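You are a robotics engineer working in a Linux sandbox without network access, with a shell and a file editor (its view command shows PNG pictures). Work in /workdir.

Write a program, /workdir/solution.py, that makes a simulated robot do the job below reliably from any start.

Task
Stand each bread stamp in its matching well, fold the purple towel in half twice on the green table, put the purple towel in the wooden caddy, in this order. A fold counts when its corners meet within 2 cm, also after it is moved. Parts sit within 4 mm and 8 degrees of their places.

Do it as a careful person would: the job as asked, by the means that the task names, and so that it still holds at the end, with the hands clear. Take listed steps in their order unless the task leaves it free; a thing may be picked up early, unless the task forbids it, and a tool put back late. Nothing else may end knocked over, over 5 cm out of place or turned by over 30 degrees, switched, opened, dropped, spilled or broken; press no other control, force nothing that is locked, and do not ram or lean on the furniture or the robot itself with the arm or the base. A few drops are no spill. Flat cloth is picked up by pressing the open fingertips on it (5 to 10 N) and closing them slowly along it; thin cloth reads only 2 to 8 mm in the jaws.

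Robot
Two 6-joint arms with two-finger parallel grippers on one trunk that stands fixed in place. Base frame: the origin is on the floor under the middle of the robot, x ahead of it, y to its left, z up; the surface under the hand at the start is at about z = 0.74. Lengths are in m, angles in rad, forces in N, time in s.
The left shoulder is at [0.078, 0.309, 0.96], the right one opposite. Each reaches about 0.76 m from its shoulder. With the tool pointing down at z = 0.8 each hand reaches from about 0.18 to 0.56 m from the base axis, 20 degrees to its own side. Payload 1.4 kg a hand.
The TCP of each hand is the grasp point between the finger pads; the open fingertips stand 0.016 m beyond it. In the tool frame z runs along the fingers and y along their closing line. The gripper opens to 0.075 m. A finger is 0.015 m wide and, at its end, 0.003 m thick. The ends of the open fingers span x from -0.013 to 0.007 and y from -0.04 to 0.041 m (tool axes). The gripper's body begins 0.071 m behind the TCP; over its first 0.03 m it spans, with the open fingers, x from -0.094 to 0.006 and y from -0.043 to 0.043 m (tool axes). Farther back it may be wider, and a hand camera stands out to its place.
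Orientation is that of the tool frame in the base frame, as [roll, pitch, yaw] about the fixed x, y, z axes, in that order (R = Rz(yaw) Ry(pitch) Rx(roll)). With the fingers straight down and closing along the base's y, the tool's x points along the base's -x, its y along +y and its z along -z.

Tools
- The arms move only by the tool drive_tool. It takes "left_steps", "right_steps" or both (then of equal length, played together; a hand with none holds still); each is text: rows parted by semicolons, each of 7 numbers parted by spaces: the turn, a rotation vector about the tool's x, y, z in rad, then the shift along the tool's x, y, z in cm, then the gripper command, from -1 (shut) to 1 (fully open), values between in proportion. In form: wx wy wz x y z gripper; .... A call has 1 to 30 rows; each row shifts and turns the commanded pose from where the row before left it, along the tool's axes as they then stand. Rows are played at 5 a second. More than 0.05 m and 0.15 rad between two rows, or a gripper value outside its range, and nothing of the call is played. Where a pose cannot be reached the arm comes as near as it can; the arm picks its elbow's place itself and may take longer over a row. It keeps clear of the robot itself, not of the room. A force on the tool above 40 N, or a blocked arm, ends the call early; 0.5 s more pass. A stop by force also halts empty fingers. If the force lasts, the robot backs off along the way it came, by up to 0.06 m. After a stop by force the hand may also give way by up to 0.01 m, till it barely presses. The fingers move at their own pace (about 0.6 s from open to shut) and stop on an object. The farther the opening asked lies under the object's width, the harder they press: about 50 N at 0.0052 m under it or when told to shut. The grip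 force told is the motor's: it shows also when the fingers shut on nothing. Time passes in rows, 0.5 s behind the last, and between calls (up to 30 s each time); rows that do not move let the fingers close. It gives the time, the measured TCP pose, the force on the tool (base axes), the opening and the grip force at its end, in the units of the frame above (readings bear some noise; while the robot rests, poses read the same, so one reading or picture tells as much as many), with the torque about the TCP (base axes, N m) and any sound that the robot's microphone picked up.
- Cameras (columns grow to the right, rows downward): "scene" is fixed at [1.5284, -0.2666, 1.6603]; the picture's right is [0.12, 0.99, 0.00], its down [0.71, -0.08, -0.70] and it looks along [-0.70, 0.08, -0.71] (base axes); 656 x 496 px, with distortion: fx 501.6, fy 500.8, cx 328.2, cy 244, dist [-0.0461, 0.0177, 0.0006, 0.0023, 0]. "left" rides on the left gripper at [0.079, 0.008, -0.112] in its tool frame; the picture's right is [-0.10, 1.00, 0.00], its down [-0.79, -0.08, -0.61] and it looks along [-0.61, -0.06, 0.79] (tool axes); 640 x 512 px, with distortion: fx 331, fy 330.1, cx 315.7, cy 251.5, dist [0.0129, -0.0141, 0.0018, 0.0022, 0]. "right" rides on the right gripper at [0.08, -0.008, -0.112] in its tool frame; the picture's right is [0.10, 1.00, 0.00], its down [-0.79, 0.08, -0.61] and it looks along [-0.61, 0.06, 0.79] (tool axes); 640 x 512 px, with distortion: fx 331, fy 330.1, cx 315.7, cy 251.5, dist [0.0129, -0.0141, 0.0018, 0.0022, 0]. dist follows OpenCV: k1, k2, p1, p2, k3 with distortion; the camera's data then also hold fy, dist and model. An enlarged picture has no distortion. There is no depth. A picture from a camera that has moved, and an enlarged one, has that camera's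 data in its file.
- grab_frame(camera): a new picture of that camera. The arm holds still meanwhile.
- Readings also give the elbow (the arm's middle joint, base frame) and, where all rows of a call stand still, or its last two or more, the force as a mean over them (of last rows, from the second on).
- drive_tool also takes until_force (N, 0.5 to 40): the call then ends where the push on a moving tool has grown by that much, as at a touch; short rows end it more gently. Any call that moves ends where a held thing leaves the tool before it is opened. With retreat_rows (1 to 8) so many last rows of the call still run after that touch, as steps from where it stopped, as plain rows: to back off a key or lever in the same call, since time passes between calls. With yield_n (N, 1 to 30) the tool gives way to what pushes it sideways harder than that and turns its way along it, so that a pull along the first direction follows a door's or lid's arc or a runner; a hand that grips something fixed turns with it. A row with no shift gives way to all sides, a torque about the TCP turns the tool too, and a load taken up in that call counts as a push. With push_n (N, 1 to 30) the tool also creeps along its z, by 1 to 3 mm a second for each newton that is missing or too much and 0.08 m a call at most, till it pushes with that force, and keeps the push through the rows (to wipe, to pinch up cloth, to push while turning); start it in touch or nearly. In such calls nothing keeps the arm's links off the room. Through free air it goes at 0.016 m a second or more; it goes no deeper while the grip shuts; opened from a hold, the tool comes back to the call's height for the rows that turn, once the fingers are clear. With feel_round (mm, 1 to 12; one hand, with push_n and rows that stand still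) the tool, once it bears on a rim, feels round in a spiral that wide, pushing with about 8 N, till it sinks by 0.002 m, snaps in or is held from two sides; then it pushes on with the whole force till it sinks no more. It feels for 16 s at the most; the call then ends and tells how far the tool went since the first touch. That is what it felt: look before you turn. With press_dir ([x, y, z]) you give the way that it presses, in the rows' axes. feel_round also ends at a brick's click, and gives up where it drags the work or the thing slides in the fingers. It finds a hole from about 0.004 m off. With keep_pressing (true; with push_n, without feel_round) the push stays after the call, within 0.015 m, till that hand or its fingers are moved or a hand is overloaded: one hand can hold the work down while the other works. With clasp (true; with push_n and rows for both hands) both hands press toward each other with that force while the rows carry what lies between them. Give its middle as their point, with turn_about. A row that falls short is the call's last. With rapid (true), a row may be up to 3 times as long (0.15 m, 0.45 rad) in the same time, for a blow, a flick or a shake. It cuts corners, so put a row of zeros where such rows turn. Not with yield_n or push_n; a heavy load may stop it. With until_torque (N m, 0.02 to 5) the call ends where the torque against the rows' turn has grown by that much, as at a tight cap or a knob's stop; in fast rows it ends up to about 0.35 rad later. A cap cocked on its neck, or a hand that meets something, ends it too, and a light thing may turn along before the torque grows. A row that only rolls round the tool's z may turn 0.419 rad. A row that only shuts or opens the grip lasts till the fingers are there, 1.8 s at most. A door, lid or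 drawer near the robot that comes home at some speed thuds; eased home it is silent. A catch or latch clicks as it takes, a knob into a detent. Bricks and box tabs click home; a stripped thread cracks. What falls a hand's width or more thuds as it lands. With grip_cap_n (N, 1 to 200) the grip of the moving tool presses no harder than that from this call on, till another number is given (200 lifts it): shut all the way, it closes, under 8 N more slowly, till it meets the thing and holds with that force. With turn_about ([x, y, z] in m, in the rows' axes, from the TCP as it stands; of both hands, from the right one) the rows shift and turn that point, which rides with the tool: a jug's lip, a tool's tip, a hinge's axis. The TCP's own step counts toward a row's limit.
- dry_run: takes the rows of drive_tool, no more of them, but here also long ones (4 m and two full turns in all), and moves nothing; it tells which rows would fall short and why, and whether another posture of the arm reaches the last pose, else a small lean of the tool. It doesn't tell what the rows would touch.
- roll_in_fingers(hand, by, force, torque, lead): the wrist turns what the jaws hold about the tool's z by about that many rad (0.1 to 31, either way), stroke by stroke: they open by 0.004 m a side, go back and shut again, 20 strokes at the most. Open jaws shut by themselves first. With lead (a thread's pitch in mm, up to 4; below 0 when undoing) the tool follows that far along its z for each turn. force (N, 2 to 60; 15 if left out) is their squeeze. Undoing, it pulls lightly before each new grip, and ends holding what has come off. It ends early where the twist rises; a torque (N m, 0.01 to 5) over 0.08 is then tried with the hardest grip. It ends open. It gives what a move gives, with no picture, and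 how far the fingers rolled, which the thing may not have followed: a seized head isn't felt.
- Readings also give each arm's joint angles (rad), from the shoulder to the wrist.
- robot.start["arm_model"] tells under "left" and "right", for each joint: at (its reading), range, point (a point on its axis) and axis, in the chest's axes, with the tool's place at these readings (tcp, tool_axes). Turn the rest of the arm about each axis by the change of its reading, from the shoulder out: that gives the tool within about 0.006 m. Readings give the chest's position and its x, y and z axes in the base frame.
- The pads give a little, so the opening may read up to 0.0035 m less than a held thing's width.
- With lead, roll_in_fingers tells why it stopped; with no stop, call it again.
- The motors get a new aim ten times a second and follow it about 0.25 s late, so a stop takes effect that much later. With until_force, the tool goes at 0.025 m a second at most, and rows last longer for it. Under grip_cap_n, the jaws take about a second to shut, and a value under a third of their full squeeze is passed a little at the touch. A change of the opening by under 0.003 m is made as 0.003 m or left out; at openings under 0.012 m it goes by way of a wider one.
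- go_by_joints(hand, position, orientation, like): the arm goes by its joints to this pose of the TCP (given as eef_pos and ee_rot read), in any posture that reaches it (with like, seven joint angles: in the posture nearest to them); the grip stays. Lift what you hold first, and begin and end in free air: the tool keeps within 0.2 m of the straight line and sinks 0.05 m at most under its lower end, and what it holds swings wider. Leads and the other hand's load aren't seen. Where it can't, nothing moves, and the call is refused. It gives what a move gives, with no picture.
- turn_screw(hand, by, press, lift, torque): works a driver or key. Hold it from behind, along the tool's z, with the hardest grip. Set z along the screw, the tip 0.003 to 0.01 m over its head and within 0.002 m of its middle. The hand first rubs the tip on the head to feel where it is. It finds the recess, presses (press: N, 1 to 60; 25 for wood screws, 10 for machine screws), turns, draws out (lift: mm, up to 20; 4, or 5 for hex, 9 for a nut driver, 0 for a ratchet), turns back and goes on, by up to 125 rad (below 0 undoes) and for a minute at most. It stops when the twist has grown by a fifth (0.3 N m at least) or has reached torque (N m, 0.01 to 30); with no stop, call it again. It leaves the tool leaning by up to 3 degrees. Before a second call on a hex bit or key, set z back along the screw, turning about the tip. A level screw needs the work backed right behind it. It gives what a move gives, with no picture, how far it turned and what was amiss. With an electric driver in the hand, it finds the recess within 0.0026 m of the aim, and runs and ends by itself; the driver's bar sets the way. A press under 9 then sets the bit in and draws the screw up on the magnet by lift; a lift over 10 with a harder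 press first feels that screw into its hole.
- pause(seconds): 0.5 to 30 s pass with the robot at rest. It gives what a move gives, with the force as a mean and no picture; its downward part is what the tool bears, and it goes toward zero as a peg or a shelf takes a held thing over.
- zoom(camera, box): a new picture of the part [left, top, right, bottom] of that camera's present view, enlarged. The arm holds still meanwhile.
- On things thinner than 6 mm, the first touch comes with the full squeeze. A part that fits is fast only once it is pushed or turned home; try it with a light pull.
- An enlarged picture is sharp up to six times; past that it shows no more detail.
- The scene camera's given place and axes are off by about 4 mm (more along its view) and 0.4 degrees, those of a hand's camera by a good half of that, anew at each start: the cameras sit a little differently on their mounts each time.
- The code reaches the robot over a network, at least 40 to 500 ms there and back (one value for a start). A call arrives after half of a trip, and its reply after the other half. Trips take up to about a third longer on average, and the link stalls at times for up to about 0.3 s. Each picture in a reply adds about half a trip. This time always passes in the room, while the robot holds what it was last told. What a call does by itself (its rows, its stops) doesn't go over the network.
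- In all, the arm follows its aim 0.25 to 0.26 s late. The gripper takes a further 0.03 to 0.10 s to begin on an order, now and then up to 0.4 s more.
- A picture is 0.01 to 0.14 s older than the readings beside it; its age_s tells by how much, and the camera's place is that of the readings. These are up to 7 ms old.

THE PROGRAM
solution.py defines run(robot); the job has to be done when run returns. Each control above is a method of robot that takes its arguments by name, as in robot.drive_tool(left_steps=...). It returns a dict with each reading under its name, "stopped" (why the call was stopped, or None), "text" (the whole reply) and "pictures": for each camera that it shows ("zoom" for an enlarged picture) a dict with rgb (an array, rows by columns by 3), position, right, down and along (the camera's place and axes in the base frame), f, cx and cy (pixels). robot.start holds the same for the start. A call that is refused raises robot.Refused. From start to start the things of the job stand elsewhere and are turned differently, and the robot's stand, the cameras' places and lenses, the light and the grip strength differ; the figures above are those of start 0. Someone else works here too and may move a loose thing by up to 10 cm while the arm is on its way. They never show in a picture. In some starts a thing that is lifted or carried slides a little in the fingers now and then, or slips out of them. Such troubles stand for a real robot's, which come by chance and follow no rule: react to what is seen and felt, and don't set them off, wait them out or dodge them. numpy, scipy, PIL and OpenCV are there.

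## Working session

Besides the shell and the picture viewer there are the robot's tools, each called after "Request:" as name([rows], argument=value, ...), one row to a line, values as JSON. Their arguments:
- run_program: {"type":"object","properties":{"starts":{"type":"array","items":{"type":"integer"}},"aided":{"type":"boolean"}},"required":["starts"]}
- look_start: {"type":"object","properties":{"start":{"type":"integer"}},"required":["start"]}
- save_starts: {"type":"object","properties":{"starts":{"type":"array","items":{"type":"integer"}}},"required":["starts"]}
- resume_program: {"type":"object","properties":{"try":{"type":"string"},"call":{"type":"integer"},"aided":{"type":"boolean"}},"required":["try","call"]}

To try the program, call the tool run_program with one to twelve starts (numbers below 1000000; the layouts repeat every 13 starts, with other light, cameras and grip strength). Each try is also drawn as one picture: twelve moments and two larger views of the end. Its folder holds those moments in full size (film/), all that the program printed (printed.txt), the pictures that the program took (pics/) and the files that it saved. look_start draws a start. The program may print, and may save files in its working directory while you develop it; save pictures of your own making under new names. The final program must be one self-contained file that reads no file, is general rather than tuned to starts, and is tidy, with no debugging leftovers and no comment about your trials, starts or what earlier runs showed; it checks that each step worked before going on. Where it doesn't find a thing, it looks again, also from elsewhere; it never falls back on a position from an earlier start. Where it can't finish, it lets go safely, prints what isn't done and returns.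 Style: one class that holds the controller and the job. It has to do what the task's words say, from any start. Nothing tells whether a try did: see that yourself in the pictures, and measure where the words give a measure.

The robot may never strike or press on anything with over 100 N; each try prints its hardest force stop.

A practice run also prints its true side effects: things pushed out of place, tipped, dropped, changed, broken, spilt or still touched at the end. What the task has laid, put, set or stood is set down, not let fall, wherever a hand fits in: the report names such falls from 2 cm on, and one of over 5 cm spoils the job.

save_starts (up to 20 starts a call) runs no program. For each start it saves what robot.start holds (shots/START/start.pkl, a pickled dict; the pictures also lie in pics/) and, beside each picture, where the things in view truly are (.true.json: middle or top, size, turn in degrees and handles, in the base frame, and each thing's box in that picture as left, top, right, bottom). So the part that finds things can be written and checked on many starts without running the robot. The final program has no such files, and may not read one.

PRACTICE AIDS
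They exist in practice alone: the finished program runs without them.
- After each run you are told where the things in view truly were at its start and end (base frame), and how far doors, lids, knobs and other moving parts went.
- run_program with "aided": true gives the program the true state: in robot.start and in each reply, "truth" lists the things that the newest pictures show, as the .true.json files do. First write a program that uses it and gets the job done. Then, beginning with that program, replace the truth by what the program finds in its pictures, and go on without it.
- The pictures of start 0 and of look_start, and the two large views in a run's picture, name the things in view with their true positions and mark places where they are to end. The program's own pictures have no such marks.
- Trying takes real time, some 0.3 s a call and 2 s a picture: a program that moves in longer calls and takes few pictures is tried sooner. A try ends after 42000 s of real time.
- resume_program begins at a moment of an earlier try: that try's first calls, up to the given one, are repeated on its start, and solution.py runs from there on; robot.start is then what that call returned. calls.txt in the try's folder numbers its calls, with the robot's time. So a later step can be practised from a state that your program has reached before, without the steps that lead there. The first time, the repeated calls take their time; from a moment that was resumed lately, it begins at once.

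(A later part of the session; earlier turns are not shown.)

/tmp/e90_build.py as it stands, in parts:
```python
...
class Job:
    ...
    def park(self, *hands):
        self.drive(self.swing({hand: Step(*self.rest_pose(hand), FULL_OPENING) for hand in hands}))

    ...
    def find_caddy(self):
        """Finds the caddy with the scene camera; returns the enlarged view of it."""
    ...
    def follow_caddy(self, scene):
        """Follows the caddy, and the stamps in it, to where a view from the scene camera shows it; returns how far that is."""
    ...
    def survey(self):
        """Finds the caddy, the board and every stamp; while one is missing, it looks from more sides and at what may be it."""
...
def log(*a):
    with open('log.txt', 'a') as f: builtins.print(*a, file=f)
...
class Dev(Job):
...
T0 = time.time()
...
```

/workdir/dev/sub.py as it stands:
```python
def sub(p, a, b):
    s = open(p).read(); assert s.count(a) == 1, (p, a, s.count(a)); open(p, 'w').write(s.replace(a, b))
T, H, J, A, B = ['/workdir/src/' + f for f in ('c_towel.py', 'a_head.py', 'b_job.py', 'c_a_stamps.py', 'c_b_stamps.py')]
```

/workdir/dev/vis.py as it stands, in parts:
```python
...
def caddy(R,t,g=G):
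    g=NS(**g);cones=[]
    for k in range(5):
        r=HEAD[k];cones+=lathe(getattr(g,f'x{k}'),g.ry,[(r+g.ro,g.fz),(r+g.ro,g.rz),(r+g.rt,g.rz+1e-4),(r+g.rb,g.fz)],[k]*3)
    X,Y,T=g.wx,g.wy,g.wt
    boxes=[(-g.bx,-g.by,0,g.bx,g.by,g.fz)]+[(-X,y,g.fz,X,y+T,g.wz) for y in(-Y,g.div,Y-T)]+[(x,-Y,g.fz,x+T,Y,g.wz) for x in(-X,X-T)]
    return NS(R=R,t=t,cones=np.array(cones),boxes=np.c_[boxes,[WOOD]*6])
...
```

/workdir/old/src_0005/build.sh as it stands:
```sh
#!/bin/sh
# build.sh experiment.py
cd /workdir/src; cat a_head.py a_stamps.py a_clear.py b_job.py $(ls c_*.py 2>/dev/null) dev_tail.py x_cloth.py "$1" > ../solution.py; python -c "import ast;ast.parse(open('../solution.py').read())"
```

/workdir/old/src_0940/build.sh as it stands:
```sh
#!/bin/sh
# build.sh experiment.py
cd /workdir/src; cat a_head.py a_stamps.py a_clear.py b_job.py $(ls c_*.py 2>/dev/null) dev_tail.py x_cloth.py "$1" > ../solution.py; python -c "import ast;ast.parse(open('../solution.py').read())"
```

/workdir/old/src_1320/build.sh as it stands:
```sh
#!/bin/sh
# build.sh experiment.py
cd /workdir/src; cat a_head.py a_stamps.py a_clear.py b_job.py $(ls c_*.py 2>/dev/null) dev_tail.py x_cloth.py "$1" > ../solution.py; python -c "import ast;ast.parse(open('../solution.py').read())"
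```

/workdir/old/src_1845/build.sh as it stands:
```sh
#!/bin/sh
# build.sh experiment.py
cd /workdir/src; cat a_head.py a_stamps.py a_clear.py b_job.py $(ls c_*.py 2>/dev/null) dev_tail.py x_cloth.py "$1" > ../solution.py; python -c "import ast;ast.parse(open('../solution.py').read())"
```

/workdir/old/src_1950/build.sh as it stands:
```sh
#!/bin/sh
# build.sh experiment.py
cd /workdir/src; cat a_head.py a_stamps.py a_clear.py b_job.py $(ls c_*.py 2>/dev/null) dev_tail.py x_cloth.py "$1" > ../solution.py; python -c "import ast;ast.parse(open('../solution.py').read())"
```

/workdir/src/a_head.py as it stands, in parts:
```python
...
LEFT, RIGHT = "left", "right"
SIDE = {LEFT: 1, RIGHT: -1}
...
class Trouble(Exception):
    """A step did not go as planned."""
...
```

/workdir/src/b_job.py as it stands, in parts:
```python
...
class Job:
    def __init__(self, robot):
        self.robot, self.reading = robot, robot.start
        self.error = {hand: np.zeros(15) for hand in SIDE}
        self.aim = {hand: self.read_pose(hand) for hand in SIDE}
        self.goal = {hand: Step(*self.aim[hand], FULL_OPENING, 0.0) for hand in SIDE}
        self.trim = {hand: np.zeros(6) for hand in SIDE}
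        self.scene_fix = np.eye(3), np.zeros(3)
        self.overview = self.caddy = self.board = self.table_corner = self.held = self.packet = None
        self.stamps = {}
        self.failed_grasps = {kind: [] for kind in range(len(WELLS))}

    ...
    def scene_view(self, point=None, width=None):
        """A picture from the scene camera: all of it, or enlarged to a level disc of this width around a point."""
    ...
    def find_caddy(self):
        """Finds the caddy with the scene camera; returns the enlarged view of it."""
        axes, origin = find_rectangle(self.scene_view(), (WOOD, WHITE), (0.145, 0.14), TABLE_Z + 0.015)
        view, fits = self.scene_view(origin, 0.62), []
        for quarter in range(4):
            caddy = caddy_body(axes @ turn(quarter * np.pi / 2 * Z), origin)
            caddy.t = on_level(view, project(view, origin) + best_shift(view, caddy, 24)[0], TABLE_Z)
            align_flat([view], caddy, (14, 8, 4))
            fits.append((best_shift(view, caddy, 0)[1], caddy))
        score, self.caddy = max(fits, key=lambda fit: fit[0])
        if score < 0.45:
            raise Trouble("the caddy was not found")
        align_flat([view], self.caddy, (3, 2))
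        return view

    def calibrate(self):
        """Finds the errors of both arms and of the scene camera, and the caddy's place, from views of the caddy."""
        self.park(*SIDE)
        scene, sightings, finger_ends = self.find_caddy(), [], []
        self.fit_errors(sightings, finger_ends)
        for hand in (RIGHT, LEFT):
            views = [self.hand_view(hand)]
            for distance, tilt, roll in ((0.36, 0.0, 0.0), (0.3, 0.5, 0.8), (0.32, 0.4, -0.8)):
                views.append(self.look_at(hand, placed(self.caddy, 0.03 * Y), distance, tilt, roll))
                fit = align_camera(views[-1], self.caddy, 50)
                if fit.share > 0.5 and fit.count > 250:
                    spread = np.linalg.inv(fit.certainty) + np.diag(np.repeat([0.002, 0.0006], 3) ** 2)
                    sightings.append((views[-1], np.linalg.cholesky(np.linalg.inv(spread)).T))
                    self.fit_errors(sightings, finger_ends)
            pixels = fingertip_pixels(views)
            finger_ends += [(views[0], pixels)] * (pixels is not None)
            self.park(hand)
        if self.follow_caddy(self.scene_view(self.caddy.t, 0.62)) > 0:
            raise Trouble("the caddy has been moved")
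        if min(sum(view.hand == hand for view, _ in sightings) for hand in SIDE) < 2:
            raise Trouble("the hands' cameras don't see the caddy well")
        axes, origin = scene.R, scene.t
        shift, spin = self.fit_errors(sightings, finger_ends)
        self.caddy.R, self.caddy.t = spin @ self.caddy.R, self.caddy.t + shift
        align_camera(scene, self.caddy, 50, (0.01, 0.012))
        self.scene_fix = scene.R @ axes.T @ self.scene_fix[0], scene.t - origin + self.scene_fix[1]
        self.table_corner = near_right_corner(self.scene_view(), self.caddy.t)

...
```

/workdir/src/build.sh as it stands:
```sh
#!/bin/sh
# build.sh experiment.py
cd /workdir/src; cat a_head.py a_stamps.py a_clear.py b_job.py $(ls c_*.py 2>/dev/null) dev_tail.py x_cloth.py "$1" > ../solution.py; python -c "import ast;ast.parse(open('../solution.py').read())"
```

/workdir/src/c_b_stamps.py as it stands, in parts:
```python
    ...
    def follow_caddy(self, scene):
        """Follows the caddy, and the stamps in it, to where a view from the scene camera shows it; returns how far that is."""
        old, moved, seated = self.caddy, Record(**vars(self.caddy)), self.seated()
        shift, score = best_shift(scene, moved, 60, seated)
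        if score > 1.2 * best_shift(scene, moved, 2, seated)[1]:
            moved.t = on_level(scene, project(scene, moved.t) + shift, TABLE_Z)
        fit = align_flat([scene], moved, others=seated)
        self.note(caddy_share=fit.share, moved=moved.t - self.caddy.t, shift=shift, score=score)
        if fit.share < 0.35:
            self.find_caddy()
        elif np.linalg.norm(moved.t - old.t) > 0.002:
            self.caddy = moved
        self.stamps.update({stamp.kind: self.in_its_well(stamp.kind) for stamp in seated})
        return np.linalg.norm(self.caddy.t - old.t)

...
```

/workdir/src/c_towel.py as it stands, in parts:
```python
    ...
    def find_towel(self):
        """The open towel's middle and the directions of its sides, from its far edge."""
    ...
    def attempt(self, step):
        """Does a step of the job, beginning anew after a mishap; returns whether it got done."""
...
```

```bash
cd /workdir; python - <<'EOF'
exec(open('/workdir/dev/sub.py').read())
sub(J, "        if score < 0.45:\n", "        if score < 0.35:\n")
sub(B, """        if fit.share < 0.35:
            self.find_caddy()
        elif np.linalg.norm(moved.t - old.t) > 0.002:
            self.caddy = moved
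""", """        if fit.share < 0.35:
            self.find_caddy()
            moved = self.caddy
        self.caddy = moved if np.linalg.norm(moved.t - old.t) > 0.002 else old
""")
EOF
sed -n 1,73p src/dev_tail.py | cut -c1-220; cat src/e94.py
```

```text
import builtins, os, pickle, time
np.set_printoptions(precision=4, suppress=True, linewidth=170)
def log(*a):
    with open('log.txt', 'a') as f: builtins.print(*a, file=f)
def things(r): return {t['name'] + ('_top' if 'top' in t else ''): t for t in r.get('truth', [])}
def start_no(): return int(os.getcwd().split('start')[-1].split('_')[0])
class Spy:
    def __init__(s, robot): s.r = robot; s.start = robot.start; s.Refused = robot.Refused; s.truth = things(robot.start); s.n = 0; s.pics = []
    def __getattr__(s, name):
        def call(**kw):
            r = getattr(s.r, name)(**kw); s.n += 1; s.truth.update(things(r)); s.last = r
            x = [l for l in r['text'].split('\n') if not l.startswith(('left_', 'right_', 'chest', 'clock', 'left joints', 'right joints'))]
            if any(l and not l.startswith('stops so far') for l in x) and name == "drive_tool": log('  TEXT', s.n, ' '.join(x)[:300])
            if 'out of reach' in r['text']: log('  ROWS', {k: str(v)[:300] for k, v in kw.items()}, r['text'])
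            return r
        return call
class Dev(Job):
    def __init__(s, robot):
        super().__init__(Spy(robot))
    def drive(s, *a, **k):
        r = super().drive(*a, **k)
        if s.overview is not None: s.save()
        return r
    def show(s, *hands, tag=''):
        for h in hands:
            p, R = s.pose(h); g, G = s.goal[h][:2]
            dq = joints_of(h, *s.read_pose(h))[0] - joints_of(h, *s.aim[h])[0]
            log(tag, '#%d' % s.robot.n, h[0], 't', s.reading['clock'], p, 'err', ((p - g) * 1000).round(1), np.degrees(G @ turn_between(G, R)).round(1), 'dq', (dq * 1000).round(), 'F', s.reading[h + '_force'], 'w', s.wid
    def towel(s, tag=''):
        t = s.robot.truth['purple towel']
        C = np.array(t['own_corners']); D = np.linalg.norm(C[:, None] - C[None], axis=2)
        u = unit((np.array(t['centre']) - C.mean(0)) * [1, 1, 0]); a = turn(-0.62 * Z) @ u; rel = (C[:0:-1] - C[0]) @ np.array([a, -np.cross(a, Z), Z]).T
        if D.max() < 0.09: log('TOWEL', tag, '#%d' % s.robot.n, 'at', C[0].round(3), 'loop,closed,up', *(rel * 1000).round().astype(int), 'max', round(D.max() * 1000), 'top', t['top_z'], 'open', t['lies_open'])
        else: log('TOWEL', tag, '#%d' % s.robot.n, C.round(3).tolist(), '1-0, 2-3', *((C[[1, 2]] - C[[0, 3]]) * 1000).round().astype(int), 'top', t['top_z'], 'open', t['lies_open'])
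        return C
    def save(s, name='state.pkl'):
        pickle.dump({k: v for k, v in s.__dict__.items() if k not in ('robot', 'reading', 'fit_log') and not k.startswith('overview')} | dict(goal={h: tuple(g) for h, g in s.goal.items()}, overview=Record(K=s.overview.K,
    def load(s, f):
        d = pickle.load(open(f, 'rb')); s.__dict__.update(d)
        s.goal = {h: Step(*g) for h, g in d['goal'].items()}; s.overview.image = np.zeros((496, 656, 0))
    def z(s, p, w=0.6, tag=''):
        s.scene_view(np.array(p, float), w); return s.towel(tag)

def dry(j, plans):
    aim, goal = dict(j.aim), dict(j.goal)
    k = {h + '_steps': ';'.join(j.row_to(h, s._replace(opening=0.0)) for s in plans[h]) for h in plans}
    j.aim, j.goal = aim, goal
    return j.robot.dry_run(**k)
Dev.note = lambda s, **k: log('  note', '#%d' % s.robot.n, ' '.join(f'{a} {np.round(b, 4)}' for a, b in k.items()))
def _peek(s, p, tag, w=0.4):
    s.z(p, w, tag); log('    widths', s.width(LEFT), s.width(RIGHT))
Dev.peek = _peek
def _find_folded(s, *a, **k):
    P = Job.find_folded(s, *a, **k); s.towel('seen'); s.save(); return P
Dev.find_folded = _find_folded
def _bodies(s, without=None): return Job.bodies(s, without) + getattr(s, 'virtual', [])
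Dev.bodies = _bodies
def fake_stamps(s):
    s.stamps = {}; s.virtual = [s.in_its_well(k) for k in range(5)]; s.board = board_body(s.caddy.R, placed(s.caddy, np.array([0.02, 0.21, 0])))
def _find_towel(s):
    T = Job.find_towel(s); C = s.towel('flat'); log('   found', T.middle, C.mean(0), heading(T.across), T.whole); return T
Dev.find_towel = _find_towel
def _calibrate(s):
    Job.calibrate(s); s.off = s.caddy.t - s.robot.truth['wooden caddy']['centre']; s.off[2] = 0; s.save()
    log('CAL off', s.off, 'yaw', heading(s.caddy.R[:, 0]), 'corner', s.table_corner, 'chi', (s.fit_log.fun[39:] ** 2).mean().round(2), len(s.fit_log.fun), *[(s.error[h] * 1000).round().astype(int) for h in SIDE])
Dev.calibrate = _calibrate
def true_mid(s, kind):
    t = s.robot.truth.get(STAMP_NAMES[kind] + ' bread stamp')
    return (np.array(t['centre']) + s.off, t['tilt']) if t else (np.zeros(3), None)
def report(s, tag, stamp):
    c, tilt = true_mid(s, stamp.kind)
    log('   ', tag, '#%d' % s.robot.n, 't', s.reading['clock'], 'kind', stamp.kind, 'est-true', ((placed(stamp, 0.046 * Z) - c) * 1000).round(1), 'tilt', round(np.degrees(np.arccos(min(1, stamp.R[2, 2]))), 1), tilt, 'tru
def _raw3(j, tag, p):
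    if tag == 'RES shut':
        h = min(SIDE, key=j.width); Dev.show0(j, h, tag='RES shut')
        if h == RIGHT: j.hand_view(h); j.scene_view(np.array(p, float), 0.25)
    if tag in ('RES B', 'RES over', 'RES low', 'RES down'):
        j.scene_view(np.array(p, float) + 0.05 * Y * (tag != 'RES B'), 0.45)
        C = np.array(j.robot.truth['purple towel']['own_corners']) + j.off
        if tag == 'RES B': log(tag, '#%d' % j.robot.n, *((C - p) * 1000).round().astype(int), 'tip', ((j.tip(RIGHT) - p) * 1000).round())
        else: j.towel(tag)
Dev.raw = _raw3
Dev.show0 = Dev.show
def _show(j, h, tag=''):
    Dev.show0(j, h, tag='RES low %.2f' % tag)
    if h == RIGHT: j.hand_view(h)
Dev.show = _show
def run(robot):
    j = Dev(robot); j.calibrate(); fake_stamps(j)
    for step in (j.fold_lengthwise, j.fold_across, j.stow_towel):
        j.attempt(step)
    log('real', time.time() - T0)
```

```bash
cd /workdir; cat > src/e100.py <<'EOF'
def run(robot):
    j = Dev(robot)
    if not j.attempt(j.calibrate): return
    j.survey(); j.park(LEFT); j.find_towel()
    log('real', time.time() - T0)
EOF
sh src/build.sh e100.py
```

```text
(no output)
```

Request:
run_program(starts=[204,211,239,111,208,16], aided=true)

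```text
start 204: the program ran to its end; ended at 58 s after 27 calls; force stops 0; side effects: none; picture: runs/210_start204/film.png
truly, at the start (base frame, m): wooden caddy middle [0.52, 0.19, 0.755], turned 90.0 degrees; smallest bread stamp middle [0.471, 0.505, 0.754], turned -179.0 degrees; small bread stamp middle [0.665, 0.386, 0.796], turned -93.0 degrees; medium bread stamp middle [0.406, 0.4, 0.796], turned 90.0 degrees; large bread stamp middle [0.482, 0.37, 0.796], turned 176.0 degrees; largest bread stamp middle [0.574, 0.397, 0.796], turned -87.0 degrees; purple towel middle [0.511, -0.349, 0.738], its own corners [[0.709, -0.145, 0.741], [0.397, -0.094, 0.742], [0.321, -0.546, 0.73], [0.633, -0.539, 0.675]], 96% lying open; green table top [0.72, 0.07, 0.74], turned 90.0 degrees; wooden caddy top [0.52, 0.154, 0.748], turned 90.0 degrees; stamp board middle [0.54, 0.4, 0.745], turned 90.0 degrees
truly, at the end (base frame, m): wooden caddy middle [0.52, 0.19, 0.755], turned 90.0 degrees; smallest bread stamp middle [0.471, 0.505, 0.754], turned -179.0 degrees; small bread stamp middle [0.665, 0.386, 0.796], turned -93.0 degrees; medium bread stamp middle [0.406, 0.4, 0.796], turned 90.0 degrees; large bread stamp middle [0.482, 0.37, 0.796], turned 176.0 degrees; largest bread stamp middle [0.574, 0.397, 0.796], turned -87.0 degrees; purple towel middle [0.511, -0.349, 0.738], its own corners [[0.709, -0.145, 0.741], [0.397, -0.094, 0.742], [0.321, -0.546, 0.73], [0.633, -0.539, 0.675]], 96% lying open; green table top [0.72, 0.07, 0.74], turned 90.0 degrees; wooden caddy top [0.52, 0.154, 0.748], turned 90.0 degrees; stamp board middle [0.54, 0.4, 0.745], turned 90.0 degrees

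start 211: the program ran to its end; ended at 151 s after 73 calls; force stops 0; side effects: none; picture: runs/210_start211/film.png
truly, at the start (base frame, m): wooden caddy middle [0.52, 0.24, 0.755], turned 90.0 degrees; smallest bread stamp middle [0.529, 0.481, 0.796], turned -83.0 degrees; small bread stamp middle [0.684, 0.419, 0.796], turned -176.0 degrees; medium bread stamp middle [0.406, 0.456, 0.796], turned 90.0 degrees; large bread stamp middle [0.476, 0.455, 0.796], turned 90.0 degrees; largest bread stamp middle [0.604, 0.455, 0.796], turned 90.0 degrees; purple towel middle [0.464, -0.297, 0.737], its own corners [[0.656, -0.088, 0.741], [0.342, -0.045, 0.742], [0.288, -0.501, 0.713], [0.589, -0.495, 0.679]], 95% lying open; green table top [0.72, 0.12, 0.74], turned 90.0 degrees; wooden caddy top [0.52, 0.204, 0.748], turned 90.0 degrees; stamp board middle [0.54, 0.455, 0.745], turned 90.0 degrees
truly, at the end (base frame, m): wooden caddy middle [0.52, 0.24, 0.755], turned 90.0 degrees; smallest bread stamp middle [0.529, 0.481, 0.796], turned -83.0 degrees; small bread stamp middle [0.684, 0.419, 0.796], turned -176.0 degrees; medium bread stamp middle [0.406, 0.456, 0.796], turned 90.0 degrees; large bread stamp middle [0.476, 0.455, 0.796], turned 90.0 degrees; largest bread stamp middle [0.604, 0.455, 0.796], turned 90.0 degrees; purple towel middle [0.464, -0.297, 0.737], its own corners [[0.656, -0.088, 0.741], [0.342, -0.045, 0.742], [0.288, -0.501, 0.713], [0.589, -0.495, 0.679]], 95% lying open; green table top [0.72, 0.12, 0.74], turned 90.0 degrees; wooden caddy top [0.52, 0.204, 0.748], turned 90.0 degrees; stamp board middle [0.54, 0.455, 0.745], turned 90.0 degrees
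Stopped: the caddy has been moved.
Stopped: the caddy has been moved.

start 239: the program ran to its end; ended at 58 s after 27 calls; force stops 0; side effects: none; picture: runs/210_start239/film.png
truly, at the start (base frame, m): wooden caddy middle [0.52, 0.24, 0.755], turned 90.0 degrees; smallest bread stamp middle [0.541, 0.426, 0.796], turned -157.0 degrees; small bread stamp middle [0.774, 0.491, 0.755], turned -108.0 degrees; medium bread stamp middle [0.382, 0.438, 0.796], turned 47.0 degrees; large bread stamp middle [0.475, 0.438, 0.796], turned -77.0 degrees; largest bread stamp middle [0.6, 0.453, 0.796], turned 92.0 degrees; purple towel middle [0.512, -0.275, 0.74], its own corners [[0.678, -0.043, 0.741], [0.361, -0.037, 0.742], [0.351, -0.497, 0.734], [0.667, -0.501, 0.73]], 100% lying open; green table top [0.72, 0.12, 0.74], turned 90.0 degrees; wooden caddy top [0.52, 0.204, 0.748], turned 90.0 degrees; stamp board middle [0.536, 0.451, 0.745], turned 92.0 degrees
truly, at the end (base frame, m): wooden caddy middle [0.52, 0.24, 0.755], turned 90.0 degrees; smallest bread stamp middle [0.541, 0.426, 0.796], turned -157.0 degrees; small bread stamp middle [0.774, 0.491, 0.755], turned -108.0 degrees; medium bread stamp middle [0.382, 0.438, 0.796], turned 47.0 degrees; large bread stamp middle [0.475, 0.438, 0.796], turned -77.0 degrees; largest bread stamp middle [0.6, 0.453, 0.796], turned 92.0 degrees; purple towel middle [0.512, -0.275, 0.74], its own corners [[0.678, -0.043, 0.741], [0.361, -0.037, 0.742], [0.351, -0.497, 0.734], [0.667, -0.501, 0.73]], 100% lying open; green table top [0.72, 0.12, 0.74], turned 90.0 degrees; wooden caddy top [0.52, 0.204, 0.748], turned 90.0 degrees; stamp board middle [0.536, 0.451, 0.745], turned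 92.0 degrees

start 111: the program ran to its end; ended at 60 s after 27 calls; force stops 0; side effects: none; picture: runs/210_start111/film.png
truly, at the start (base frame, m): wooden caddy middle [0.471, 0.199, 0.755], turned 89.0 degrees; smallest bread stamp middle [0.487, 0.4, 0.796], turned 90.0 degrees; small bread stamp middle [0.663, 0.519, 0.755], turned -4.0 degrees; medium bread stamp middle [0.356, 0.4, 0.796], turned 90.0 degrees; large bread stamp middle [0.426, 0.4, 0.796], turned 90.0 degrees; largest bread stamp middle [0.554, 0.4, 0.796], turned 90.0 degrees; purple towel middle [0.444, -0.341, 0.739], its own corners [[0.546, -0.075, 0.741], [0.242, -0.151, 0.726], [0.344, -0.547, 0.679], [0.651, -0.525, 0.741]], 98% lying open; green table top [0.67, 0.07, 0.74], turned 90.0 degrees; wooden caddy top [0.47, 0.163, 0.748], turned 89.0 degrees; stamp board middle [0.49, 0.4, 0.745], turned 90.0 degrees
truly, at the end (base frame, m): wooden caddy middle [0.471, 0.199, 0.755], turned 89.0 degrees; smallest bread stamp middle [0.487, 0.4, 0.796], turned 90.0 degrees; small bread stamp middle [0.663, 0.519, 0.755], turned -4.0 degrees; medium bread stamp middle [0.356, 0.4, 0.796], turned 90.0 degrees; large bread stamp middle [0.426, 0.4, 0.796], turned 90.0 degrees; largest bread stamp middle [0.554, 0.4, 0.796], turned 90.0 degrees; purple towel middle [0.444, -0.341, 0.739], its own corners [[0.546, -0.075, 0.741], [0.242, -0.151, 0.726], [0.344, -0.547, 0.679], [0.651, -0.525, 0.741]], 98% lying open; green table top [0.67, 0.07, 0.74], turned 90.0 degrees; wooden caddy top [0.47, 0.163, 0.748], turned 89.0 degrees; stamp board middle [0.49, 0.4, 0.745], turned 90.0 degrees

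start 208: the program ran to its end; ended at 66 s after 27 calls; force stops 0; side effects: none; picture: runs/210_start208/film.png
truly, at the start (base frame, m): wooden caddy middle [0.476, 0.097, 0.755], turned 89.0 degrees; smallest bread stamp middle [0.487, 0.3, 0.796], turned 90.0 degrees; small bread stamp middle [0.647, 0.314, 0.796], turned 8.0 degrees; medium bread stamp middle [0.314, 0.441, 0.757], turned -160.0 degrees; large bread stamp middle [0.426, 0.3, 0.796], turned 90.0 degrees; largest bread stamp middle [0.559, 0.333, 0.796], turned -11.0 degrees; purple towel middle [0.459, -0.414, 0.74], its own corners [[0.664, -0.215, 0.741], [0.353, -0.155, 0.742], [0.262, -0.606, 0.741], [0.573, -0.655, 0.715]], 100% lying open; green table top [0.67, -0.03, 0.74], turned 90.0 degrees; wooden caddy top [0.476, 0.061, 0.748], turned 89.0 degrees; stamp board middle [0.49, 0.3, 0.745], turned 90.0 degrees
truly, at the end (base frame, m): wooden caddy middle [0.476, 0.097, 0.755], turned 89.0 degrees; smallest bread stamp middle [0.487, 0.3, 0.796], turned 90.0 degrees; small bread stamp middle [0.647, 0.314, 0.796], turned 8.0 degrees; medium bread stamp middle [0.314, 0.441, 0.757], turned -160.0 degrees; large bread stamp middle [0.426, 0.3, 0.796], turned 90.0 degrees; largest bread stamp middle [0.559, 0.333, 0.796], turned -11.0 degrees; purple towel middle [0.459, -0.414, 0.74], its own corners [[0.664, -0.215, 0.741], [0.353, -0.155, 0.742], [0.262, -0.606, 0.741], [0.573, -0.655, 0.715]], 100% lying open; green table top [0.67, -0.03, 0.74], turned 90.0 degrees; wooden caddy top [0.476, 0.061, 0.748], turned 89.0 degrees; stamp board middle [0.49, 0.3, 0.745], turned 90.0 degrees

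start 16: the program ran to its end; ended at 60 s after 27 calls; force stops 0; side effects: none; picture: runs/210_start16/film.png
truly, at the start (base frame, m): wooden caddy middle [0.52, 0.24, 0.755], turned 90.0 degrees; smallest bread stamp middle [0.529, 0.481, 0.796], turned -83.0 degrees; small bread stamp middle [0.684, 0.419, 0.796], turned -176.0 degrees; medium bread stamp middle [0.406, 0.456, 0.796], turned 90.0 degrees; large bread stamp middle [0.476, 0.455, 0.796], turned 90.0 degrees; largest bread stamp middle [0.604, 0.455, 0.796], turned 90.0 degrees; purple towel middle [0.464, -0.297, 0.737], its own corners [[0.656, -0.088, 0.741], [0.342, -0.045, 0.742], [0.288, -0.501, 0.713], [0.589, -0.495, 0.679]], 95% lying open; green table top [0.72, 0.12, 0.74], turned 90.0 degrees; wooden caddy top [0.52, 0.204, 0.748], turned 90.0 degrees; stamp board middle [0.54, 0.455, 0.745], turned 90.0 degrees
truly, at the end (base frame, m): wooden caddy middle [0.52, 0.24, 0.755], turned 90.0 degrees; smallest bread stamp middle [0.529, 0.481, 0.796], turned -83.0 degrees; small bread stamp middle [0.684, 0.419, 0.796], turned -176.0 degrees; medium bread stamp middle [0.406, 0.456, 0.796], turned 90.0 degrees; large bread stamp middle [0.476, 0.455, 0.796], turned 90.0 degrees; largest bread stamp middle [0.604, 0.455, 0.796], turned 90.0 degrees; purple towel middle [0.464, -0.297, 0.737], its own corners [[0.656, -0.088, 0.741], [0.342, -0.045, 0.742], [0.288, -0.501, 0.713], [0.589, -0.495, 0.679]], 95% lying open; green table top [0.72, 0.12, 0.74], turned 90.0 degrees; wooden caddy top [0.52, 0.204, 0.748], turned 90.0 degrees; stamp board middle [0.54, 0.455, 0.745], turned 90.0 degrees
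```

```bash
cd /workdir; for d in $(ls -dtr runs/* | tail -6); do echo == $d; grep -v 'kind . score' $d/log.txt | cut -c1-150; grep 'kind . score' $d/log.txt | awk '{printf "%s:%s ", $4, $6}'; echo; done
```

```text
== runs/210_start239
===== _calibrate 0 t 0.0 real 0
  note #20 caddy_share 0.7829 moved [ 0.0001 -0.      0.    ] shift [0 0] score 0.7192999720573425
CAL off [0.0019 0.0003 0.    ] yaw -0.002092589409702017 corner [ 0.3226 -0.4797  0.74  ] chi 0.41 83 [  0   1   0   6 -16  25   2   5   0   2  -1   0
  note #23 caddy_share 0.7882 moved [-0.0001 -0.0001  0.    ] shift [0 0] score 0.7491000294685364
  note #25 caddy 0.9408 count 667 values [ 0.0017 -0.0039 -0.0016 -0.0011  0.0016  0.0004]
SURVEY board [ 2.3 -0.6 -5. ] 1.8 2.0
    found #25 t 48.3 kind 0 est-true [ 0.3 -0.5 -0. ] tilt 0.0 0 true-well [183.2 111.8   2. ] w 0.075
    found #25 t 48.3 kind 4 est-true [-0.1 -1.2 -0. ] tilt 0.0 0 true-well [-95.7  85.2   2. ] w 0.075
    found #25 t 48.3 kind 3 est-true [ 2.1 -1.3  0.5] tilt 94.4 94 true-well [183.4 150.1 -39. ] w 0.075
    found #25 t 48.3 kind 2 est-true [ 1.2 -1.8 -0. ] tilt 0.0 0 true-well [-157.   97.    2.] w 0.075
    found #25 t 48.3 kind 1 est-true [-0.3 -1.2 -0. ] tilt 0.0 0 true-well [-6.4 96.9  2. ] w 0.075
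TOWEL flat #27 [[0.678, -0.043, 0.741], [0.361, -0.037, 0.742], [0.351, -0.497, 0.734], [0.667, -0.501, 0.73]] 1-0, 2-3 [-317    6    1] [-316    4   
   found [ 0.5183 -0.2674  0.74  ] [ 0.5143 -0.2695  0.7368] -0.01067505521806827 True
real 188.38417887687683
0:1.0148 4:0.4465 3:0.5268 2:1.1719 1:1.19 
== runs/210_start204
===== _calibrate 0 t 0.0 real 0
  note #20 caddy_share 0.5312 moved [0.0002 0.0007 0.    ] shift [ 0 -2] score 0.6711999773979187
CAL off [0.0031 0.0019 0.    ] yaw 0.0095135792619583 corner [ 0.3194 -0.5313  0.74  ] chi 0.45 83 [ -1   0   1  32 -12 -27   9   2  -1  -1   1   4   
  note #23 caddy_share 0.9153 moved [-0.0001 -0.      0.    ] shift [0 0] score 0.8156999945640564
  note #25 caddy 0.9565 count 704 values [ 0.0075 -0.0011  0.0009  0.0003  0.0009  0.0003]
SURVEY board [-1.6 -0.6 -5. ] 0.6 0.0
    found #25 t 47.3 kind 0 est-true [-1.5  0.2 -0. ] tilt 0.0 0 true-well [158.4 107.    2. ] w 0.0751
    found #25 t 47.3 kind 4 est-true [-1.7 -2.4 -0.2] tilt 91.5 91 true-well [-164.5  212.9  -40. ] w 0.0751
    found #25 t 47.3 kind 3 est-true [-1.   1.4 -0. ] tilt 0.0 0 true-well [75.6 94.3  2. ] w 0.0751
    found #25 t 47.3 kind 2 est-true [-1.4 -2.5 -0. ] tilt 0.0 0 true-well [-131.8  108.8    2. ] w 0.0751
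    found #25 t 47.3 kind 1 est-true [-1.5 -0.9 -0. ] tilt 0.0 0 true-well [ 1.8 79.4  2. ] w 0.0751
TOWEL flat #27 [[0.709, -0.145, 0.741], [0.397, -0.094, 0.742], [0.321, -0.546, 0.73], [0.633, -0.539, 0.675]] 1-0, 2-3 [-312   51    1] [-312   -7   
   found [ 0.5261 -0.3481  0.74  ] [ 0.515 -0.331  0.722] -0.13970640388233294 False
real 196.57235550880432
0:1.5717 4:0.358 3:0.6602 2:1.9658 1:1.4362 
== runs/210_start111
===== _calibrate 0 t 0.0 real 0
  note #20 caddy_share 0.8423 moved [-0.0001  0.      0.    ] shift [0 0] score 0.753000020980835
CAL off [-0.0005  0.0004  0.    ] yaw -0.009938476350741991 corner [ 0.2673 -0.5307  0.74  ] chi 0.43 83 [ 0 -1  2 14  7 30  2  0 -1 -3  1  0 -1  1  4
  note #23 caddy_share 0.8401 moved [-0.     -0.0002  0.    ] shift [0 0] score 0.7102000117301941
  note #25 caddy 0.8417 count 617 values [ 0.0028 -0.0009 -0.0021 -0.0003  0.0009  0.0008]
SURVEY board [ 1.1 -0.7 -5. ] 0.2 0.0
    found #25 t 48.3 kind 0 est-true [-0.4 -0.9 -0. ] tilt 0.0 0 true-well [185.4  99.    2. ] w 0.075
    found #25 t 48.3 kind 4 est-true [-0.4 -0.9 -0. ] tilt 0.0 0 true-well [-101.5  101.2    2. ] w 0.075
    found #25 t 48.3 kind 3 est-true [-0.4  0.3  0.5] tilt 94.4 94 true-well [120.6 219.7 -39. ] w 0.075
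    found #25 t 48.3 kind 2 est-true [-0.3 -2.6 -0. ] tilt 0.0 0 true-well [-134.8  100.2    2. ] w 0.075
    found #25 t 48.3 kind 1 est-true [-0.5 -2.  -0. ] tilt 0.0 0 true-well [-7.2 99.6  2. ] w 0.075
TOWEL flat #27 [[0.546, -0.075, 0.741], [0.242, -0.151, 0.726], [0.344, -0.547, 0.679], [0.651, -0.525, 0.741]] 1-0, 2-3 [-304  -76  -15] [-307  -22  
   found [ 0.4487 -0.3384  0.74  ] [ 0.4458 -0.3245  0.7218] 0.22143195421749617 True
real 208.39462804794312
0:1.434 4:0.6609 3:1.657 2:0.8991 1:0.8819 
== runs/210_start208
===== _calibrate 0 t 0.0 real 0
  note #20 caddy_share 0.507 moved [0.0001 0.0002 0.    ] shift [ 0 -2] score 0.8411999940872192
CAL off [ 0.0024 -0.0004  0.    ] yaw -0.010291015873665656 corner [ 0.2703 -0.6307  0.74  ] chi 1.55 83 [ -1  -4   0  90 -18 -10  21   5  -6  -2  -1 
  note #23 caddy_share 0.9514 moved [-0.0003 -0.0001  0.    ] shift [0 0] score 0.8744000196456909
  note #25 caddy 0.8136 count 563 values [ 0.0002 -0.0079 -0.0034 -0.0013  0.0012  0.0002]
SURVEY board [ 0.3  0.1 -5. ] 0.9 0.0
    found #25 t 54.3 kind 0 est-true [-0.8  0.9 -0. ] tilt 0.0 0 true-well [185.4 133.9   2. ] w 0.0751
    found #25 t 54.3 kind 4 est-true [-1.4  0.6 -0. ] tilt 0.0 0 true-well [-106.5  103.2    2. ] w 0.0751
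    found #25 t 54.3 kind 3 est-true [-0.7  1.6 -0. ] tilt 0.0 0 true-well [ 99.6 116.7   2. ] w 0.0751
    found #25 t 54.3 kind 2 est-true [-1.3 -2.4  0.4] tilt 97.2 97 true-well [-181.8  243.2  -37. ] w 0.0751
    found #25 t 54.3 kind 1 est-true [-1.5 -0.7 -0. ] tilt 0.0 0 true-well [-12.2 101.6   2. ] w 0.0751
TOWEL flat #27 [[0.664, -0.215, 0.741], [0.353, -0.155, 0.742], [0.262, -0.606, 0.741], [0.573, -0.655, 0.715]] 1-0, 2-3 [-311   60    1] [-311   49  
   found [ 0.473  -0.4156  0.74  ] [ 0.463  -0.4078  0.7348] -0.1594972263516565 False
real 214.6974232196808
0:1.2306 4:0.7412 3:1.6567 2:1.094 1:1.4709 
== runs/210_start16
===== _calibrate 0 t 0.0 real 0
  note #20 caddy_share 0.6358 moved [0.0001 0.0002 0.    ] shift [ 0 -2] score 0.7667999863624573
CAL off [-0.0002  0.0006  0.    ] yaw -0.00133769018198453 corner [ 0.3207 -0.48    0.74  ] chi 0.51 83 [  0   0   2  18 -21  16   4   5   0   0   2  
  note #23 caddy_share 0.8916 moved [-0.0001 -0.0001  0.    ] shift [0 0] score 0.7851999998092651
  note #25 caddy 0.9373 count 718 values [0.0015 0.0028 0.0016 0.0017 0.0003 0.0006]
SURVEY board [ 1.7 -0.6 -5. ] -0.4 0.0
    found #25 t 48.3 kind 0 est-true [-0.1 -1.3 -0. ] tilt 0.0 0 true-well [187.3 113.9   2. ] w 0.0751
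    found #25 t 48.3 kind 4 est-true [ 0.6 -0.4 -0. ] tilt 0.0 0 true-well [-107.6  140.2    2. ] w 0.0751
    found #25 t 48.3 kind 3 est-true [-0.3 -1.2 -0. ] tilt 0.0 0 true-well [93.5 78.1  2. ] w 0.0751
    found #25 t 48.3 kind 2 est-true [ 0.3 -0.9 -0. ] tilt 0.0 0 true-well [-132.9  115.     2. ] w 0.0751
    found #25 t 48.3 kind 1 est-true [ 0.5 -0.6 -0. ] tilt 0.0 0 true-well [ -5.3 113.9   2. ] w 0.0751
TOWEL flat #27 [[0.656, -0.088, 0.741], [0.342, -0.045, 0.742], [0.288, -0.501, 0.713], [0.589, -0.495, 0.679]] 1-0, 2-3 [-314   43    1] [-301   -6  
   found [ 0.4657 -0.293   0.74  ] [ 0.4688 -0.2823  0.7188] -0.1441030896852327 False
real 214.51616382598877
0:0.5965 4:0.7706 3:1.5327 2:0.988 1:1.4628 
== runs/210_start211
===== _calibrate 0 t 0.0 real 0
  note #20 caddy_share 0.5242 moved [-0.0062  0.      0.    ] shift [-2 -2] score 0.7702999711036682
PRINT Stopped: the caddy has been moved.
  note #43 caddy_share 0.5132 moved [-0.0058  0.0001  0.    ] shift [-2 -2] score 0.7542999982833862
PRINT Stopped: the caddy has been moved.
  note #66 caddy_share 0.479 moved [-0.0008  0.      0.    ] shift [-2 -2] score 0.7520999908447266
CAL off [-0.0007  0.0003  0.    ] yaw -0.0005103158587351644 corner [ 0.3147 -0.4819  0.74  ] chi 0.2 83 [  0   0   1  18 -25  17   3   5  -1   0   0 
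  note #69 caddy_share 0.9342 moved [ 0.     -0.0001  0.    ] shift [0 0] score 0.8755999803543091
  note #71 caddy 0.9418 count 712 values [-0.0001 -0.0006  0.0024  0.001   0.0002  0.0007]
SURVEY board [ 0.5  0.3 -5. ] -0.5 0.0
    found #71 t 141.3 kind 0 est-true [-0.1 -0.8 -0. ] tilt 0.0 0 true-well [187.3 113.9   2. ] w 0.075
    found #71 t 141.3 kind 4 est-true [ 0.6  0.5 -0. ] tilt 0.0 0 true-well [-107.6  140.1    2. ] w 0.075
    found #71 t 141.3 kind 3 est-true [-0.3 -1.  -0. ] tilt 0.0 0 true-well [93.5 78.   2. ] w 0.075
    found #71 t 141.3 kind 2 est-true [ 0.2 -1.6 -0. ] tilt 0.0 0 true-well [-132.9  115.     2. ] w 0.075
    found #71 t 141.3 kind 1 est-true [ 0.5 -0.9 -0. ] tilt 0.0 0 true-well [ -5.3 114.    2. ] w 0.075
TOWEL flat #73 [[0.656, -0.088, 0.741], [0.342, -0.045, 0.742], [0.288, -0.501, 0.713], [0.589, -0.495, 0.679]] 1-0, 2-3 [-314   43    1] [-301   -6  
   found [ 0.4678 -0.2959  0.74  ] [ 0.4688 -0.2823  0.7188] -0.13010247909995243 False
real 505.1675474643707
0:0.6584 4:0.6414 3:1.2778 2:1.179 1:1.2006 
```

```bash
cd /workdir; python - <<'EOF'
exec(open('/workdir/dev/sub.py').read())
sub(J, """        self.park(*SIDE)
        scene, sightings, finger_ends = self.find_caddy(), [], []
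""", """        self.park(*SIDE)
        self.scene_fix = np.eye(3), np.zeros(3)
        scene, sightings, finger_ends = self.find_caddy(), [], []
""")
sub(J, """        self.scene_fix = np.eye(3), np.zeros(3)
        self.overview = self.caddy""", """        self.scene_fix = self.overview = self.caddy""")
sub(J, """        if self.follow_caddy(self.scene_view(self.caddy.t, 0.62)) > 0:
            raise Trouble("the caddy has been moved")
        if min(""", """        if min(""")
sub(J, """        self.scene_fix = scene.R @ axes.T @ self.scene_fix[0], scene.t - origin + self.scene_fix[1]
""", """        self.scene_fix = scene.R @ axes.T, scene.t - origin
        if self.follow_caddy(self.scene_view(self.caddy.t, 0.62)) > 0.004:
            raise Trouble("the caddy has been moved")
""")
EOF
sed -n 4,14p src/b_job.py; grep -n 'def calibrate' -A32 src/b_job.py; cat > src/e100.py <<'EOF'
def run(robot):
    j = Dev(robot)
    if not j.attempt(j.calibrate): return
    j.survey(); j.park(LEFT); j.find_towel()
    log('real', time.time() - T0)
EOF
sh src/build.sh e100.py
```

```text
class Job:
    def __init__(self, robot):
        self.robot, self.reading = robot, robot.start
        self.error = {hand: np.zeros(15) for hand in SIDE}
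        self.aim = {hand: self.read_pose(hand) for hand in SIDE}
        self.goal = {hand: Step(*self.aim[hand], FULL_OPENING, 0.0) for hand in SIDE}
        self.trim = {hand: np.zeros(6) for hand in SIDE}
        self.scene_fix = self.overview = self.caddy = self.board = self.table_corner = self.held = self.packet = None
        self.stamps = {}
        self.failed_grasps = {kind: [] for kind in range(len(WELLS))}

174:    def calibrate(self):
175-        """Finds the errors of both arms and of the scene camera, and the caddy's place, from views of the caddy."""
176-        self.park(*SIDE)
177-        self.scene_fix = np.eye(3), np.zeros(3)
178-        scene, sightings, finger_ends = self.find_caddy(), [], []
179-        self.fit_errors(sightings, finger_ends)
180-        for hand in (RIGHT, LEFT):
181-            views = [self.hand_view(hand)]
182-            for distance, tilt, roll in ((0.36, 0.0, 0.0), (0.3, 0.5, 0.8), (0.32, 0.4, -0.8)):
183-                views.append(self.look_at(hand, placed(self.caddy, 0.03 * Y), distance, tilt, roll))
184-                fit = align_camera(views[-1], self.caddy, 50)
185-                if fit.share > 0.5 and fit.count > 250:
186-                    spread = np.linalg.inv(fit.certainty) + np.diag(np.repeat([0.002, 0.0006], 3) ** 2)
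187-                    sightings.append((views[-1], np.linalg.cholesky(np.linalg.inv(spread)).T))
188-                    self.fit_errors(sightings, finger_ends)
189-            pixels = fingertip_pixels(views)
190-            finger_ends += [(views[0], pixels)] * (pixels is not None)
191-            self.park(hand)
192-        if min(sum(view.hand == hand for view, _ in sightings) for hand in SIDE) < 2:
193-            raise Trouble("the hands' cameras don't see the caddy well")
194-        axes, origin = scene.R, scene.t
195-        shift, spin = self.fit_errors(sightings, finger_ends)
196-        self.caddy.R, self.caddy.t = spin @ self.caddy.R, self.caddy.t + shift
197-        align_camera(scene, self.caddy, 50, (0.01, 0.012))
198-        self.scene_fix = scene.R @ axes.T, scene.t - origin
199-        if self.follow_caddy(self.scene_view(self.caddy.t, 0.62)) > 0.004:
200-            raise Trouble("the caddy has been moved")
201-        self.table_corner = near_right_corner(self.scene_view(), self.caddy.t)
202-
203-    def fit_errors(self, sightings, finger_ends):
204-        """Fits the arms' errors to where the hands' cameras saw the caddy and their own fingers.
205-
206-        Returns the shift and the turn of the caddy that go with them.
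```

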